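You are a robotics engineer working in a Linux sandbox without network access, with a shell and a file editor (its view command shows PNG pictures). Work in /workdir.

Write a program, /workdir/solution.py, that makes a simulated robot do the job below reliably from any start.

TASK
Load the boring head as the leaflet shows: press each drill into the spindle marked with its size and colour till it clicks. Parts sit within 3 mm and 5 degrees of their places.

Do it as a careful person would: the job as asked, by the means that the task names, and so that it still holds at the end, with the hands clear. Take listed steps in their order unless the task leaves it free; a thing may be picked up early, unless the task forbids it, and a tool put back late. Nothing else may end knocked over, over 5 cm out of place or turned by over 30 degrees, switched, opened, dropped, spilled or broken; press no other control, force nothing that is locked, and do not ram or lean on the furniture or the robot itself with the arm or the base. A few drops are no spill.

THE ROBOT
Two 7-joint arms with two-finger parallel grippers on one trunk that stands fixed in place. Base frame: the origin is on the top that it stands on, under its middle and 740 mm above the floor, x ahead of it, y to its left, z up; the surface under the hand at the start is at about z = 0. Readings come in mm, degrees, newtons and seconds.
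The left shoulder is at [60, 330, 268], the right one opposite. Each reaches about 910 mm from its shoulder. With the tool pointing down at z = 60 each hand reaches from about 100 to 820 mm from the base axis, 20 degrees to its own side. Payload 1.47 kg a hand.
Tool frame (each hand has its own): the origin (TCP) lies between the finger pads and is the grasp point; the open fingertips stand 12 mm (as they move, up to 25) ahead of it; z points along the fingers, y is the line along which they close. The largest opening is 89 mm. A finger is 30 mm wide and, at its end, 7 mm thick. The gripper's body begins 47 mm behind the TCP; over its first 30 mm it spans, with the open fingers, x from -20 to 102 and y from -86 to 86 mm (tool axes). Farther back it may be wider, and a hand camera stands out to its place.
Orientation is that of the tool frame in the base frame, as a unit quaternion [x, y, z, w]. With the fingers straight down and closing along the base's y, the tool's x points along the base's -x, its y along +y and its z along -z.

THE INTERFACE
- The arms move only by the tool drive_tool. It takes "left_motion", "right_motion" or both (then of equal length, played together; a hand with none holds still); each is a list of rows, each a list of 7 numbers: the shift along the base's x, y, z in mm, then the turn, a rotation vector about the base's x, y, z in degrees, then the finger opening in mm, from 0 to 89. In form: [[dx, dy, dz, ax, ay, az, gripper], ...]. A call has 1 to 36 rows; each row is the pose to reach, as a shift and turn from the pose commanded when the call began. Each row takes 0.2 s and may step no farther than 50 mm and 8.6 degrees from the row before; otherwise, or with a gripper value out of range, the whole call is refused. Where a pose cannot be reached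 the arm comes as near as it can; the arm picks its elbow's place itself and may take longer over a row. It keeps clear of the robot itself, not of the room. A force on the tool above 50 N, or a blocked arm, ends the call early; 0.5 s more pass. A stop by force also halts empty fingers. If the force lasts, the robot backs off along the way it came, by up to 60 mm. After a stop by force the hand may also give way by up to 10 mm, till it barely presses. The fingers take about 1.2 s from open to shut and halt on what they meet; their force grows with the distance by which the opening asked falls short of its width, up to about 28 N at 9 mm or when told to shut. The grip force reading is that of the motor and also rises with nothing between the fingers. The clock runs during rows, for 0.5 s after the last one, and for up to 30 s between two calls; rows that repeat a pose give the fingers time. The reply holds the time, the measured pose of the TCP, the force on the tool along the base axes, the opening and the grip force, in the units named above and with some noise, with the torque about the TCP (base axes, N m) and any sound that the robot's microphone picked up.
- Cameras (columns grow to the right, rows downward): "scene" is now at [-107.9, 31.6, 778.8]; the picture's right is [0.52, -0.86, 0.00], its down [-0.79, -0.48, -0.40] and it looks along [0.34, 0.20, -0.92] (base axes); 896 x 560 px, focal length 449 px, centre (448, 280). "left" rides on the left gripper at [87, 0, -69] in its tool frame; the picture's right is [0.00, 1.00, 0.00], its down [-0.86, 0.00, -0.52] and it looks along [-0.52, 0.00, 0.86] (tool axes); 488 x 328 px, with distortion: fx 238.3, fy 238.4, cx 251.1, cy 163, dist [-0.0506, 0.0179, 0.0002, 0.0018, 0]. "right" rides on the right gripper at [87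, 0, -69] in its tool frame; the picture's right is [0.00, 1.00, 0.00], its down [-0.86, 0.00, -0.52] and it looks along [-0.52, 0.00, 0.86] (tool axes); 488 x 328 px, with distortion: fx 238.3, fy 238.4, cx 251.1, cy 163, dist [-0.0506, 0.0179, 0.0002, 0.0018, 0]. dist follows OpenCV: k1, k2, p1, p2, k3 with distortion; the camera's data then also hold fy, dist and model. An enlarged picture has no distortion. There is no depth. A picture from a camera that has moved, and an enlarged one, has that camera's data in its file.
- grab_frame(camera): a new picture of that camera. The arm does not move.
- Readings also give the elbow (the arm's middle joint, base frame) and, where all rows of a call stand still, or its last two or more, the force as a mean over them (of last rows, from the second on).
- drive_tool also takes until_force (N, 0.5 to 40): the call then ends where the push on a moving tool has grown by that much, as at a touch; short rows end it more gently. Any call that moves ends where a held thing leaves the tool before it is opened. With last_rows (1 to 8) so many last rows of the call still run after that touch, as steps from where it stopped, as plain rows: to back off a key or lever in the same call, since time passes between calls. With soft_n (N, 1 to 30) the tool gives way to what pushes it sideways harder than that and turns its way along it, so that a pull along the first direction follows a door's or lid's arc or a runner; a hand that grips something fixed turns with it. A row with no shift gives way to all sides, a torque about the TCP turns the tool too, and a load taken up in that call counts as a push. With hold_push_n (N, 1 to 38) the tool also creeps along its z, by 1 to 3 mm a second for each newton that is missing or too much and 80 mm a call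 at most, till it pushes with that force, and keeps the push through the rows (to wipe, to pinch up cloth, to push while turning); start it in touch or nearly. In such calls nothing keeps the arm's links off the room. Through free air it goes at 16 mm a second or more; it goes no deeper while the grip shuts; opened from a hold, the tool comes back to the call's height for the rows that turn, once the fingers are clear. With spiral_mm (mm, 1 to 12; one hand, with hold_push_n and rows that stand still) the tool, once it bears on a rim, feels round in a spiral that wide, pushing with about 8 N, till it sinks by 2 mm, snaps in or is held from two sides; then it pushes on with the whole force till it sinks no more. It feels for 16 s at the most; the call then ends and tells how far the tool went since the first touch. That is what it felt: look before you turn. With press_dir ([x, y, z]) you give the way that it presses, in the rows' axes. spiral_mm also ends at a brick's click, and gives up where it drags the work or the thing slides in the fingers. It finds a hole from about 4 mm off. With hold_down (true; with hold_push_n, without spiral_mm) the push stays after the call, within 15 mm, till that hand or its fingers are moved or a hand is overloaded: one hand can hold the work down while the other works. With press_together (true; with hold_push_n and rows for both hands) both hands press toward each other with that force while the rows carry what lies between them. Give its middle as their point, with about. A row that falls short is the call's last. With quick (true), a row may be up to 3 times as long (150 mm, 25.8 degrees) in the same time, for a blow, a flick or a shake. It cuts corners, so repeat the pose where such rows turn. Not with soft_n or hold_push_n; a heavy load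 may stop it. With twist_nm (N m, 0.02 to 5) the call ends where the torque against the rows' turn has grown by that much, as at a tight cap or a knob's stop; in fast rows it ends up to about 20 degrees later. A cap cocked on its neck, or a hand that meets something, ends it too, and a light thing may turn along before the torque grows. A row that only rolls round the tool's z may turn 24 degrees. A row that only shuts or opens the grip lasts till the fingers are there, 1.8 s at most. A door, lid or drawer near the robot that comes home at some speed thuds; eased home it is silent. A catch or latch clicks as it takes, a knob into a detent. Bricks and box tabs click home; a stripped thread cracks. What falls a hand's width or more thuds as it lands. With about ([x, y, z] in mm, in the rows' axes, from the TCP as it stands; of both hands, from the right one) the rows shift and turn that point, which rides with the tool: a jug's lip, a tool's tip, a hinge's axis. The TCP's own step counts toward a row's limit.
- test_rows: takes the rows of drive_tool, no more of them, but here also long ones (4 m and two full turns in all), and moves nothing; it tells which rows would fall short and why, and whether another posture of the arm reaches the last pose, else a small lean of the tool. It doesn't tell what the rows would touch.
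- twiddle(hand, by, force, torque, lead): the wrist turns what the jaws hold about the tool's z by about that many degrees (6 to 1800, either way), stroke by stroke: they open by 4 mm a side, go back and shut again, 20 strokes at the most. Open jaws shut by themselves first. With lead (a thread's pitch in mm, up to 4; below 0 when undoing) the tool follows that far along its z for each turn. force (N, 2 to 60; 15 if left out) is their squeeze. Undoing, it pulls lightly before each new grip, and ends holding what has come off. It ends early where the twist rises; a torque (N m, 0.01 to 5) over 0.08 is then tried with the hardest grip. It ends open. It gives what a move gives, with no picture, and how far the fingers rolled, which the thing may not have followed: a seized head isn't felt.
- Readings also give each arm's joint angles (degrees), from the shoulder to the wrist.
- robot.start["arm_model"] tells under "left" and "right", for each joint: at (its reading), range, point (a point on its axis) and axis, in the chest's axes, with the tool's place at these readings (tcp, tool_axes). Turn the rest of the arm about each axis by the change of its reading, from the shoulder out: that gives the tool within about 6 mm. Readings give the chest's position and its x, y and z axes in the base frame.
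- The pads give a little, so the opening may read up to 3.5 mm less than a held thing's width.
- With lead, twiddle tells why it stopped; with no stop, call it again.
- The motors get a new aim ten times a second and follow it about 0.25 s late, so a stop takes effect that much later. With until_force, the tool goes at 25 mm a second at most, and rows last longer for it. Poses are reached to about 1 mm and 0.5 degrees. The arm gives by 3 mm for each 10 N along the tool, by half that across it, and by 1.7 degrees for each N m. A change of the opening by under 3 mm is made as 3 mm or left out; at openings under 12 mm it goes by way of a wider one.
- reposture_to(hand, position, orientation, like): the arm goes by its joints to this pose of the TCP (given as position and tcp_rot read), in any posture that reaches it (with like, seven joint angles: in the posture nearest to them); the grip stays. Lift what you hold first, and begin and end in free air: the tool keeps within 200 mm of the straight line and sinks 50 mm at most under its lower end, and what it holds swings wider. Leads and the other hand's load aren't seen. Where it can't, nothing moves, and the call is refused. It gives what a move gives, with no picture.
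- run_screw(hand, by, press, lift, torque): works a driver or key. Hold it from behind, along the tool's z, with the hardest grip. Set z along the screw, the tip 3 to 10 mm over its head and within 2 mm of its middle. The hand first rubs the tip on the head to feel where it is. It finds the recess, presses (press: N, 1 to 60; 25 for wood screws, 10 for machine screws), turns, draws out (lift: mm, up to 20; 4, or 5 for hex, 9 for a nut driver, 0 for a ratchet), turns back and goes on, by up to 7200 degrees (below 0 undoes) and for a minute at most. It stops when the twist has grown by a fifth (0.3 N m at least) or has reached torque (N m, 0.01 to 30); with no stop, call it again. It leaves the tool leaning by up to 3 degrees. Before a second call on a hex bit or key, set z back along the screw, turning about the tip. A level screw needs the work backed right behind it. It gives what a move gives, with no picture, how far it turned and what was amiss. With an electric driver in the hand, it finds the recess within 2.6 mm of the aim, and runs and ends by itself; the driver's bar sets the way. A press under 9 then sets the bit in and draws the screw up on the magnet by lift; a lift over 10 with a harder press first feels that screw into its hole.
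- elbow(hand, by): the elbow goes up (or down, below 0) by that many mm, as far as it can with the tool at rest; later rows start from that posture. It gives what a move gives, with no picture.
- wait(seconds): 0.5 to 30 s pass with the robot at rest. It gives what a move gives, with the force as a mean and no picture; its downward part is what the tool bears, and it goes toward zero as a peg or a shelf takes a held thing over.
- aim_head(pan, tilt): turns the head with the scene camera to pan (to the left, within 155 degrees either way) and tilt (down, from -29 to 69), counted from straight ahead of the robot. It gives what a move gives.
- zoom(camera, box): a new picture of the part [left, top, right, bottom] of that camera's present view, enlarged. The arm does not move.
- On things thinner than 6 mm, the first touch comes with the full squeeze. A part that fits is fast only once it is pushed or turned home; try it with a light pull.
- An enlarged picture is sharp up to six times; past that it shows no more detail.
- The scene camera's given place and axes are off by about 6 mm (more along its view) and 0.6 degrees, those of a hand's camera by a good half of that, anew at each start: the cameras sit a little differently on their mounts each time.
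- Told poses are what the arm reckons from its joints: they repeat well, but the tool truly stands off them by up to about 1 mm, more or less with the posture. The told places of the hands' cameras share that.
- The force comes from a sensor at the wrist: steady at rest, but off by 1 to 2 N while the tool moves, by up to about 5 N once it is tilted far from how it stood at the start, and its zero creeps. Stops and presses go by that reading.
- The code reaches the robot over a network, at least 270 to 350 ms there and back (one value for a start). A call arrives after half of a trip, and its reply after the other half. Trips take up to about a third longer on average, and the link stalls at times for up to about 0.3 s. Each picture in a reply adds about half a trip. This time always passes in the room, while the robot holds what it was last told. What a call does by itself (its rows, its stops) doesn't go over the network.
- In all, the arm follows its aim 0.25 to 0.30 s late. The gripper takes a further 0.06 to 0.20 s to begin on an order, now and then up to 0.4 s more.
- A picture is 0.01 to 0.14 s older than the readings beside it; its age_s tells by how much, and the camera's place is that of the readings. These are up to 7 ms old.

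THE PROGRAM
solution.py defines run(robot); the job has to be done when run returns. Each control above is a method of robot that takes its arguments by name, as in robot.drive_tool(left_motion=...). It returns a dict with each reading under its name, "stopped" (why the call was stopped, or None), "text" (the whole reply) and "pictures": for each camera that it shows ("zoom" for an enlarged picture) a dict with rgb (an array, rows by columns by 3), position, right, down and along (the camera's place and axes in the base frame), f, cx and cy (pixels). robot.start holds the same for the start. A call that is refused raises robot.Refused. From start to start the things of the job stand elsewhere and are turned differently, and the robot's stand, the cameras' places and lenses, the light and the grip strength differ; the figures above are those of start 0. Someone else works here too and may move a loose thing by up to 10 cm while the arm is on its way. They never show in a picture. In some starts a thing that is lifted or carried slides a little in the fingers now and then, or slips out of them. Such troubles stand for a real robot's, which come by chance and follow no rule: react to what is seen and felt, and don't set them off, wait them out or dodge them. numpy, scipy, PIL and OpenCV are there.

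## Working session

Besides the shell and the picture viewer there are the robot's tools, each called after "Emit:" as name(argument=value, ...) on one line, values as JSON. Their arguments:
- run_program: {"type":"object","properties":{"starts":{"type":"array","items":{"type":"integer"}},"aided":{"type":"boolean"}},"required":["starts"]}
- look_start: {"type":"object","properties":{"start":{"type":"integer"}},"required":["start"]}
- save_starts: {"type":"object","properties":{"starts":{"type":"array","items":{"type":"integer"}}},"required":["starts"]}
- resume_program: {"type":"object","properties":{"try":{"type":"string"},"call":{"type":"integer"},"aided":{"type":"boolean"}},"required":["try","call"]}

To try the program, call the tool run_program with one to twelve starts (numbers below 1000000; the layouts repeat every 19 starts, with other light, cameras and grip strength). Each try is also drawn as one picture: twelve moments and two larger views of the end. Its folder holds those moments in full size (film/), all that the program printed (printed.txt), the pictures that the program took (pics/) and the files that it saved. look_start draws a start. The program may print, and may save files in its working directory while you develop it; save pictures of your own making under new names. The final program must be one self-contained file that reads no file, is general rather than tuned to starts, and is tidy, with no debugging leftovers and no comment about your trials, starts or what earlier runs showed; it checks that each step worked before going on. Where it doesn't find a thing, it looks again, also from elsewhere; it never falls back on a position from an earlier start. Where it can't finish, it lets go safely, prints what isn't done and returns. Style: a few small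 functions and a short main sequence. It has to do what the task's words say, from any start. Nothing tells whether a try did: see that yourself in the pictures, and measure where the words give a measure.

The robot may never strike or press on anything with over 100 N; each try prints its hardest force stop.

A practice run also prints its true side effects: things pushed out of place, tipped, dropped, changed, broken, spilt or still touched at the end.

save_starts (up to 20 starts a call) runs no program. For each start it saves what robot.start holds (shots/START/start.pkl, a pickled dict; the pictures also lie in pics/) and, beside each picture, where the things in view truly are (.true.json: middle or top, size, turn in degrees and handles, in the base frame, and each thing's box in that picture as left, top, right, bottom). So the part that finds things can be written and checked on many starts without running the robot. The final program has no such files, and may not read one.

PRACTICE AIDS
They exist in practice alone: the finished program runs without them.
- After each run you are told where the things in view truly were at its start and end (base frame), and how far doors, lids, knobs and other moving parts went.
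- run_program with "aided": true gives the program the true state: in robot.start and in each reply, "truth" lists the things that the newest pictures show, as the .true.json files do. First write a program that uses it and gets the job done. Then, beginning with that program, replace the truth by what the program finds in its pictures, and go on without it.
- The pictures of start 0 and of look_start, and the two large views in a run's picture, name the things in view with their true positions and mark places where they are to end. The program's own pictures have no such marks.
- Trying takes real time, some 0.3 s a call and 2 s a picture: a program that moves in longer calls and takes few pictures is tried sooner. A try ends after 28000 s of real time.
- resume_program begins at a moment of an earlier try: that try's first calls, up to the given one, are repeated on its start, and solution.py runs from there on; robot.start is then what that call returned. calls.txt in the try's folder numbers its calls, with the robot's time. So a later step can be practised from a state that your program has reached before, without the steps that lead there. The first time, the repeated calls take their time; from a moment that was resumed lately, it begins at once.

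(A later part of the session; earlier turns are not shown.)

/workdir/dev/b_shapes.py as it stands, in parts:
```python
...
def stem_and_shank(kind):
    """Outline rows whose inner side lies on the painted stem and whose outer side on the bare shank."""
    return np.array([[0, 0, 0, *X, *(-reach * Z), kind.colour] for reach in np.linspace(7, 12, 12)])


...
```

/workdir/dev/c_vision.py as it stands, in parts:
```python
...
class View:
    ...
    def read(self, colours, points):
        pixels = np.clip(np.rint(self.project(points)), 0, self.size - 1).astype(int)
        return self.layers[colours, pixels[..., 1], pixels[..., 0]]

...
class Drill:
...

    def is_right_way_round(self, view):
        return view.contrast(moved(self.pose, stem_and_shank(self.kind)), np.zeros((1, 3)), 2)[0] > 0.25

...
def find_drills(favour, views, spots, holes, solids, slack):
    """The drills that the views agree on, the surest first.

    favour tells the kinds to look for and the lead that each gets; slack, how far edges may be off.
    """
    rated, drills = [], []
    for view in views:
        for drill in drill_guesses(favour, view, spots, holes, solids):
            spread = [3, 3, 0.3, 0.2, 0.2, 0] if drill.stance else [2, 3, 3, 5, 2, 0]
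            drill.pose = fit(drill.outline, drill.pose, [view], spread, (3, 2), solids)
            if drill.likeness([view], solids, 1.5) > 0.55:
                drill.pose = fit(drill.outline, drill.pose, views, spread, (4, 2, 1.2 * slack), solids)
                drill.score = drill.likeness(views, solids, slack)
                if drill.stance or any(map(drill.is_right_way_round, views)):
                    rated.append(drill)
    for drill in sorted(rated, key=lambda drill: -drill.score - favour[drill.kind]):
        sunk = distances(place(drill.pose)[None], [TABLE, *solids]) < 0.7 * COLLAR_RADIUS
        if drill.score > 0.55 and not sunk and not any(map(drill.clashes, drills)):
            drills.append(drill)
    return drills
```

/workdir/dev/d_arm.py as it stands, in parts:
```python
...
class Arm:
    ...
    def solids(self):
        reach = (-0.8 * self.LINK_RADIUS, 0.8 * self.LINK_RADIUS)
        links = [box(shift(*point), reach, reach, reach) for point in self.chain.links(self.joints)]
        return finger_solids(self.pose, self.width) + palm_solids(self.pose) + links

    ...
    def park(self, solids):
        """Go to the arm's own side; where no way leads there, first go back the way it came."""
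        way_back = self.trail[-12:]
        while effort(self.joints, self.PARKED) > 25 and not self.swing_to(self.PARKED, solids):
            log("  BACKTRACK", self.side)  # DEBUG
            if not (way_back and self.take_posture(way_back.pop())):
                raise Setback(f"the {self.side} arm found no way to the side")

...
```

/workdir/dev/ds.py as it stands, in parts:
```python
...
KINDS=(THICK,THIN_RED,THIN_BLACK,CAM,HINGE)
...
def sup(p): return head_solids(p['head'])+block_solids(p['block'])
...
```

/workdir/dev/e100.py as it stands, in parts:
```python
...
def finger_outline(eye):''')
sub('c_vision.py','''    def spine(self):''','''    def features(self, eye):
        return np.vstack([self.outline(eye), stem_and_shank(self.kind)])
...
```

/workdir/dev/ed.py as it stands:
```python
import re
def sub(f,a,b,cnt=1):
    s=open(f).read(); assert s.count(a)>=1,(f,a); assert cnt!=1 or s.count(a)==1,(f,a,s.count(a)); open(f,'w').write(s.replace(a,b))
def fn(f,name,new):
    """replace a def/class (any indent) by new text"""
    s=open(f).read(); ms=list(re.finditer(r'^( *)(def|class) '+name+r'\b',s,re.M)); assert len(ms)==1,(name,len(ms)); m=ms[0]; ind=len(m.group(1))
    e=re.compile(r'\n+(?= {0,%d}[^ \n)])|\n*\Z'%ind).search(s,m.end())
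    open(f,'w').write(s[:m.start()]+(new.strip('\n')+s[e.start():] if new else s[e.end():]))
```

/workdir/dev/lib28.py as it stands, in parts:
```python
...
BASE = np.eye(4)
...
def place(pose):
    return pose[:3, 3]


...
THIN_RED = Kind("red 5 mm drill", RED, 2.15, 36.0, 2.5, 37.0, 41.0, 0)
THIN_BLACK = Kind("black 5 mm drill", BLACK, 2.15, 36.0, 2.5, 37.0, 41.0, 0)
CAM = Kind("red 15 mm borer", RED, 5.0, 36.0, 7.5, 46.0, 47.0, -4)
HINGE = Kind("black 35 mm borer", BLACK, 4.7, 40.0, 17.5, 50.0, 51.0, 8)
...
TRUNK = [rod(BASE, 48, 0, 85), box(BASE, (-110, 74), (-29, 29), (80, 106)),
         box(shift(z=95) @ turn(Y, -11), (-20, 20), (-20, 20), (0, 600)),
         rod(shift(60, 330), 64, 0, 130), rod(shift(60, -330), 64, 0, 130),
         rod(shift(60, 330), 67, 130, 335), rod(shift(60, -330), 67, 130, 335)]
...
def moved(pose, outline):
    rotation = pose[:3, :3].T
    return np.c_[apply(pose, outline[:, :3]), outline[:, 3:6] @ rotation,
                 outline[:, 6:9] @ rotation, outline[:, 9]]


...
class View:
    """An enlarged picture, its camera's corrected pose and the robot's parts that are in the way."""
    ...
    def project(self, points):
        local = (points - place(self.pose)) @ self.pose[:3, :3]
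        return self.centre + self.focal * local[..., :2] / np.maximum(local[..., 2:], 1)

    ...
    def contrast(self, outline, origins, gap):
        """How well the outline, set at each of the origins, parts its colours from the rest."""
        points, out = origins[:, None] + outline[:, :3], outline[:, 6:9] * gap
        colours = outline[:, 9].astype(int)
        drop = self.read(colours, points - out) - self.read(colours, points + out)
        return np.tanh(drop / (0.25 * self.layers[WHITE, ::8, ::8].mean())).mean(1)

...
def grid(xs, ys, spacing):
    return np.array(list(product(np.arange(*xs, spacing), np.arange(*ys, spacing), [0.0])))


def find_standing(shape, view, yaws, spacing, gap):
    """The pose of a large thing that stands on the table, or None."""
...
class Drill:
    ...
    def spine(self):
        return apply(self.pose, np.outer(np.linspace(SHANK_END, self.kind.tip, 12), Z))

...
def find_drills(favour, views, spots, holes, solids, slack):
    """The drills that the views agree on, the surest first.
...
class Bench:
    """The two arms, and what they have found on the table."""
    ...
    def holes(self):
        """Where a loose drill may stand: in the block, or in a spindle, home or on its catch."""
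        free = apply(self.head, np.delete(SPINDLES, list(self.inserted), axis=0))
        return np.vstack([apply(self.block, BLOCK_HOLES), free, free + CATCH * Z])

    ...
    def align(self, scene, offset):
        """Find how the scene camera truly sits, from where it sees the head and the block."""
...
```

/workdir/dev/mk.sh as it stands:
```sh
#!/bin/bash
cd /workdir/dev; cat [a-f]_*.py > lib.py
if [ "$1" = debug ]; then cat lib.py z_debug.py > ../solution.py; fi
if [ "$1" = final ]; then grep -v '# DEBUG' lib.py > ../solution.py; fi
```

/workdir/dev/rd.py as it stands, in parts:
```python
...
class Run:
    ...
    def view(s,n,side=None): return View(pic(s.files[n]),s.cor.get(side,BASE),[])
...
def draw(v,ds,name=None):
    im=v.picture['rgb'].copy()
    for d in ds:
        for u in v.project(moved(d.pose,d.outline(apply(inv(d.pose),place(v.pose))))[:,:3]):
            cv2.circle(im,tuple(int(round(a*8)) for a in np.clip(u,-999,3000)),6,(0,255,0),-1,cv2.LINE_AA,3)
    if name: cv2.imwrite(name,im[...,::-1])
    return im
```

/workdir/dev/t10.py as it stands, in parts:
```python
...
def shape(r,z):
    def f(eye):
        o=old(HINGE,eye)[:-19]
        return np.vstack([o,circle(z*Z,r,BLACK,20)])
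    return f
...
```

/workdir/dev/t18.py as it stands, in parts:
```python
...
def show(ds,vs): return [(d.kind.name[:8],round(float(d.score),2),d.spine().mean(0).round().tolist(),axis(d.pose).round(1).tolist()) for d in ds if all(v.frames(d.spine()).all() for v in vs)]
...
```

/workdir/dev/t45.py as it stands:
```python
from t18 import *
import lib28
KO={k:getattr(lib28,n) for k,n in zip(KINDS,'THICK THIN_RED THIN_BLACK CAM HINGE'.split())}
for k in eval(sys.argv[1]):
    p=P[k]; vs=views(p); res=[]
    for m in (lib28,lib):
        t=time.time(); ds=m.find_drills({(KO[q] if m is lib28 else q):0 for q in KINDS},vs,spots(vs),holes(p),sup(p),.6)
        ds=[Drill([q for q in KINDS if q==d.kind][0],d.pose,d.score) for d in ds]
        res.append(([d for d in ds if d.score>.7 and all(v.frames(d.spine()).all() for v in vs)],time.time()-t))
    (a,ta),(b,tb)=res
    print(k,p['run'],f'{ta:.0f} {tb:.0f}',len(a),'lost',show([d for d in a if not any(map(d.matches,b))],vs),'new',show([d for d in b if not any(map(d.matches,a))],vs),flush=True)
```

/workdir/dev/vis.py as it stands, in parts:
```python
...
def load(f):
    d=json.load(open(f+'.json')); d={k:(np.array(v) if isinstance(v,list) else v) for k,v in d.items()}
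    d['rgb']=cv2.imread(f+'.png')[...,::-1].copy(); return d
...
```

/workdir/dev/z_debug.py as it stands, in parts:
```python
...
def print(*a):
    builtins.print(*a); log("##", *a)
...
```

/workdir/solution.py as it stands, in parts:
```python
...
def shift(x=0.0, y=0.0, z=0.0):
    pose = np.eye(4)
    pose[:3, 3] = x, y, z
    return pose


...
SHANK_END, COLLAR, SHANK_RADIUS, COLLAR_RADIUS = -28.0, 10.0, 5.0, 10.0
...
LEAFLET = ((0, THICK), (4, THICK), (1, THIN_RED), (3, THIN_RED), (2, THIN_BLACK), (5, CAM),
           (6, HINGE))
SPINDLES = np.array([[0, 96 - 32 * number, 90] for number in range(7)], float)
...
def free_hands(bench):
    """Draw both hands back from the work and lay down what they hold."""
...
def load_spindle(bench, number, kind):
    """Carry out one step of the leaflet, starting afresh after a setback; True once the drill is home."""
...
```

```bash
while pgrep -f t45.py >/dev/null && [ $((n+=1)) -lt 55 ]; do sleep 10; done; cat /tmp/r[01].txt | wc -l; cat /tmp/r[01].txt | sort -n | grep -v 'lost \[\] new \[\]'
```

```text
318
166 025_start121/ 4 4 2 lost [('black 8 ', 0.8, [288.0, -17.0, 13.0], [0.2, -1.0, 0.1])] new [('black 35', 0.81, [287.0, -15.0, 13.0], [0.2, -1.0, 0.2])]
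168 025_start121/ 3 3 1 lost [('black 5 ', 0.75, [279.0, 2.0, 16.0], [-0.4, 0.9, -0.0])] new [('black 35', 0.72, [286.0, -14.0, 13.0], [0.2, -1.0, 0.2])]
306 026_start11/ 5 5 3 lost [('black 5 ', 0.79, [222.0, 70.0, 10.0], [-0.6, -0.8, -0.1])] new [('black 35', 0.79, [235.0, 84.0, 13.0], [0.7, 0.7, 0.1])]
308 026_start11/ 4 4 1 lost [('black 5 ', 0.79, [222.0, 70.0, 11.0], [-0.6, -0.8, -0.0])] new [('black 8 ', 0.76, [236.0, 87.0, 12.0], [0.7, 0.7, 0.1])]
518 026_start5/ 5 5 1 lost [] new [('black 5 ', 0.8, [278.0, 57.0, 23.0], [1.0, 0.1, 0.2])]
520 026_start5/ 4 5 0 lost [] new [('black 5 ', 0.77, [278.0, 57.0, 21.0], [1.0, 0.1, 0.1])]
522 026_start5/ 4 4 2 lost [('black 35', 0.73, [281.0, 58.0, 20.0], [1.0, 0.2, 0.1])] new [('black 8 ', 0.75, [283.0, 59.0, 18.0], [1.0, 0.3, 0.0])]
592 026_start7/ 4 4 1 lost [] new [('black 35', 0.71, [292.0, -14.0, 14.0], [0.2, -1.0, 0.1])]
```

```bash
cd /workdir/dev && ./mk.sh && cat > t46.py <<'EOF'
from t18 import *
import lib28
KO={k:getattr(lib28,n) for k,n in zip(KINDS,'THICK THIN_RED THIN_BLACK CAM HINGE'.split())}
names=sorted({p['run'] for p in P})[int(sys.argv[1])::2]
for name in names:
    r=Run(name); ns=[n for n in r.ns if cv2.imread(r.files[n]).shape[1]>600]; p=[p for p in P if p['run']==name][0]
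    for n in ns[1:4]:
        b=Bench(R); b.head,b.block=p['head'],p['block']; v=View(pic(r.files[ns[0]]),BASE,TRUNK); bl=find_standing(block_outline,v,range(-90,90,6),8,8)
        if bl is None: continue
        b.align(v,place(bl)-place(b.block)); v=View(pic(r.files[n]),b.correction,TRUNK); res=[]
        sp=grid((40,450),(-350,450),3)
        for m in (lib28,lib):
            ds=m.find_drills({(KO[q] if m is lib28 else q):0 for q in KINDS},[v],sp,holes(p),sup(p),1.2)
            res.append([Drill([q for q in KINDS if q==d.kind][0],d.pose,d.score) for d in ds])
        a,c=res
        print(name,n,len(a),len(c),'lost',show([d for d in a if d.score>.8 and not any(map(d.matches,c))],[v]),'new',show([d for d in c if d.score>.8 and not any(map(d.matches,a))],[v]),flush=True)
EOF
python t46.py 0 > /tmp/r0.txt 2>&1 & timeout 570 python t46.py 1 > /tmp/r1.txt 2>&1; wait; cat /tmp/r[01].txt | wc -l;  cat /tmp/r[01].txt | awk '{a+=$3;b+=$4} END {print a,b}'; cat /tmp/r[01].txt | sort | grep -v 'lost \[\] new \[\]' | sed 's/\.0\b//g' | cut -c1-260
```

```text
75
960 965
024_start90/ 213 12 11 lost [] new [('black 8 ', 0.82, [106, -186, 12], [-0.1, -1, 0.1])]
024_start90/ 31 13 12 lost [('black 35', 0.95, [107, -183, 11], [-0, -1, 0.1])] new [('red 5 mm', 0.97, [282, -3, 41], [0.8, -0.6, -0.1])]
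025_start121/ 30 12 11 lost [('black 35', 1.04, [290, -14, 18], [0.3, -1, 0.1])] new [('black 35', 1.01, [293, -14, 12], [0.2, -1, 0.2])]
025_start179/ 30 16 17 lost [('black 35', 1.06, [393, -82, 11], [0.3, 0.9, 0.1])] new [('black 35', 1.06, [388, -81, 19], [0.3, 0.9, 0.2])]
026_start1/ 128 12 12 lost [] new [('black 8 ', 0.82, [281, 233, 9], [-0.2, 1, -0])]
026_start14/ 203 12 13 lost [('black 8 ', 0.91, [103, -184, 12], [0.1, -1, 0.1])] new [('black 35', 1.08, [102, -182, 10], [0, -1, 0.1])]
026_start14/ 235 12 13 lost [('black 35', 0.89, [107, -182, 10], [-0, -1, 0.1])] new [('black 35', 1.08, [102, -182, 10], [0, -1, 0.1])]
026_start14/ 30 14 15 lost [('black 8 ', 0.91, [103, -184, 12], [0.1, -1, 0.1])] new [('black 35', 1.08, [102, -182, 10], [0, -1, 0.1])]
026_start2/ 30 16 15 lost [] new [('black 35', 0.82, [414, 176, 11], [-0.9, -0.4, 0.2])]
026_start4/ 119 12 10 lost [('red 15 m', 0.91, [236, 63, 10], [0.7, -0.7, -0])] new []
```

```bash
cd /workdir/dev && cat > t47.py <<'EOF'
from t18 import *
import lib28
KO={k:getattr(lib28,n) for k,n in zip(KINDS,'THICK THIN_RED THIN_BLACK CAM HINGE'.split())}
ims=[]
for name,n,c0 in (('024_start90/',31,[107,-183,11]),('024_start90/',31,[282,-3,41]),('026_start4/',119,[236,63,10])):
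    r=Run(name); ns=[n for n in r.ns if cv2.imread(r.files[n]).shape[1]>600]; p=[p for p in P if p['run']==name][0]
    b=Bench(R); b.head,b.block=p['head'],p['block']; v=View(pic(r.files[ns[0]]),BASE,TRUNK); bl=find_standing(block_outline,v,range(-90,90,6),8,8)
    b.align(v,place(bl)-place(b.block)); v=View(pic(r.files[n]),b.correction,TRUNK); col=[]
    sp=grid((40,450),(-350,450),3)
    for m in (lib28,lib):
        ds=m.find_drills({(KO[q] if m is lib28 else q):0 for q in KINDS},[v],sp,holes(p),sup(p),1.2)
        ds=[Drill([q for q in KINDS if q==d.kind][0],d.pose,d.score) for d in ds if norm(d.spine().mean(0)-c0)<45]
        print(name,show(ds,[v]),[v.contrast(moved(d.pose,stem_and_shank(d.kind)),np.zeros((1,3)),2) for d in ds])
        c=v.project(np.array(c0,float)); M=np.array([[3,0,190-3*c[0]],[0,3,190-3*c[1]]])
        if not col: col.append(cv2.warpAffine(v.picture['rgb'],M,(380,380)))
        col.append(cv2.warpAffine(draw(v,ds),M,(380,380)))
    ims.append(np.hstack(col))
cv2.imwrite('/tmp/a.png',np.vstack(ims)[...,::-1])
EOF
python t47.py
```

```text
024_start90/ [('black 35', 0.95, [107.0, -183.0, 11.0], [-0.0, -1.0, 0.1])] [array([0.1], dtype=float32)]
024_start90/ [('black 8 ', 0.78, [106.0, -186.0, 12.0], [-0.1, -1.0, 0.1])] [array([0.4], dtype=float32)]
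024_start90/ [('red 5 mm', 0.99, [297.0, -4.0, 11.0], [0.8, -0.6, -0.0]), ('black 35', 0.59, [263.0, 3.0, 42.0], [-0.5, -0.8, 0.2])] [array([0.9], dtype=float32), array([0.9], dtype=float32)]
024_start90/ [('red 5 mm', 0.99, [297.0, -4.0, 11.0], [0.8, -0.6, -0.0]), ('red 5 mm', 0.97, [282.0, -3.0, 41.0], [0.8, -0.6, -0.1])] [array([0.9], dtype=float32), array([0.9], dtype=float32)]
026_start4/ [('red 15 m', 0.91, [236.0, 63.0, 10.0], [0.7, -0.7, -0.0]), ('black 35', 0.74, [256.0, 63.0, 13.0], [-0.9, -0.3, 0.2])] [array([0.2], dtype=float32), array([1.], dtype=float32)]
026_start4/ [('black 35', 0.74, [256.0, 63.0, 13.0], [-0.9, -0.3, 0.2])] [array([1.], dtype=float32)]
```

View /tmp/a.png

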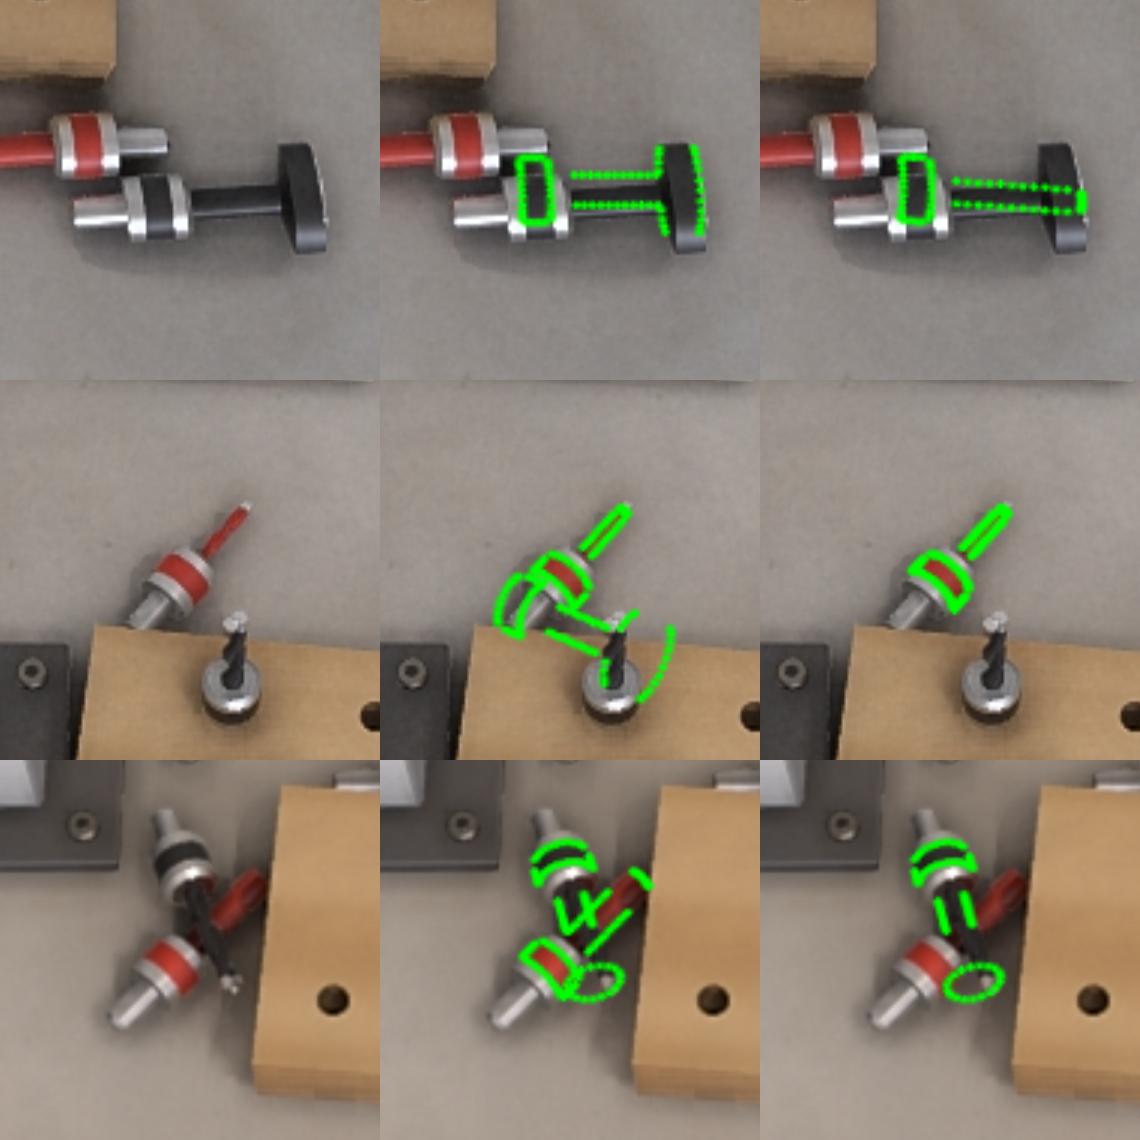

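```bash
cd /workdir/dev && cat > e102.py <<'EOF'
from ed import *
fn('c_vision.py','is_right_way_round','''
    def is_right_way_round(self, views):
        rows = moved(self.pose, stem_and_shank(self.kind))
        return sum(view.contrast(rows, np.zeros((1, 3)), 2)[0] for view in views) > 0
''')
sub('c_vision.py','any(map(drill.is_right_way_round, views))','drill.is_right_way_round(views)')
EOF
PYTHONPATH=. python e102.py && ./mk.sh debug && python - <<'EOF'
import pickle
s=pickle.load(open('/workdir/shots/0/start.pkl','rb'))
open('/workdir/dev/z_resume.py','w').write('''

_run = run
class _Robot:
    def __init__(self, r):
        self.r = r
        self.start = dict(r.start); self.start.update({k: v for k, v in r.wait(seconds=0.5).items() if k != 'pictures'})
        self.start['pictures'] = {c: r.grab_frame(camera=c)['pictures'][c] for c in ('scene', 'left', 'right')}
        self.start.setdefault('arm_model', %r)
    def __getattr__(self, n): return getattr(self.r, n)
def run(robot): _run(_Robot(robot))
''' % (s['arm_model'],))
EOF
cat z_resume.py >> ../solution.py; cd .. && python -c "import solution"; grep -n -A4 'def is_right' solution.py
```

```text
465:    def is_right_way_round(self, views):
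466-        rows = moved(self.pose, stem_and_shank(self.kind))
467-        return sum(view.contrast(rows, np.zeros((1, 3)), 2)[0] for view in views) > 0
468-
469-    def spine(self):
```

Emit:
resume_program(try="028_start195", call=333, aided=false)

```text
start 195: the program ran to its end; ended at 2707 s after 682 calls; force stops 0; side effects: none; picture: runs/029_start195/film.png
truly, at the start (base frame, mm): thick drill middle [242.0, -75.0, 55.0], turned -90.0 degrees; thin drill middle [154.0, -80.0, 10.0], turned 70.0 degrees; thin drill middle [309.0, -246.0, 10.0], turned 125.0 degrees; thin drill middle [198.0, -117.0, 10.0], turned -109.0 degrees; thick drill middle [297.0, -50.0, 55.0], turned -90.0 degrees; cam borer middle [166.0, -19.0, 10.0], turned -150.0 degrees; hinge borer middle [282.0, 47.0, 21.0], turned 89.0 degrees; boring head leaflet middle [510.0, 21.0, 133.0], turned -100.0 degrees; drill block middle [270.0, -100.0, 15.0], turned -90.0 degrees; torch middle [540.0, -380.0, 22.0], turned -110.0 degrees
truly, at the end (base frame, mm): thick drill middle [270.0, 286.0, 114.0], turned -100.0 degrees; thin drill middle [270.0, 190.0, 106.0], turned -12.0 degrees; thin drill middle [270.0, 222.0, 106.0], turned 13.0 degrees; thin drill middle [270.0, 254.0, 106.0], turned -12.0 degrees; thick drill middle [270.0, 158.0, 114.0], turned -90.0 degrees; cam borer middle [270.0, 126.0, 109.0], turned -11.0 degrees; hinge borer middle [293.0, 50.0, 18.0], turned 86.0 degrees; torch middle [540.0, -380.0, 22.0], turned -110.0 degrees; folding rule middle [500.0, 570.0, 17.0], turned -78.0 degrees
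Spindle 1: the boring head was not found.
Spindle 1: the boring head was not found.
Spindle 1: the boring head was not found.
Spindle 1: the boring head was not found.
Spindle 1: the boring head was not found.
Spindle 1: the boring head was not found.
Spindle 1: the boring head was not found.
Spindle 1: the boring head was not found.
Spindle 1: the boring head was not found.
Spindle 1: the boring head was not found.
Not done: the black 8 mm drill is not home in spindle 1.
Not done: the black 8 mm drill is not home in spindle 5.
Not done: the red 5 mm drill is not home in spindle 2.
Not done: the red 5 mm drill is not home in spindle 4.
Not done: the black 5 mm drill is not home in spindle 3.
Not done: the red 15 mm borer is not home in spindle 6.
Not done: the black 35 mm borer is not home in spindle 7.
```

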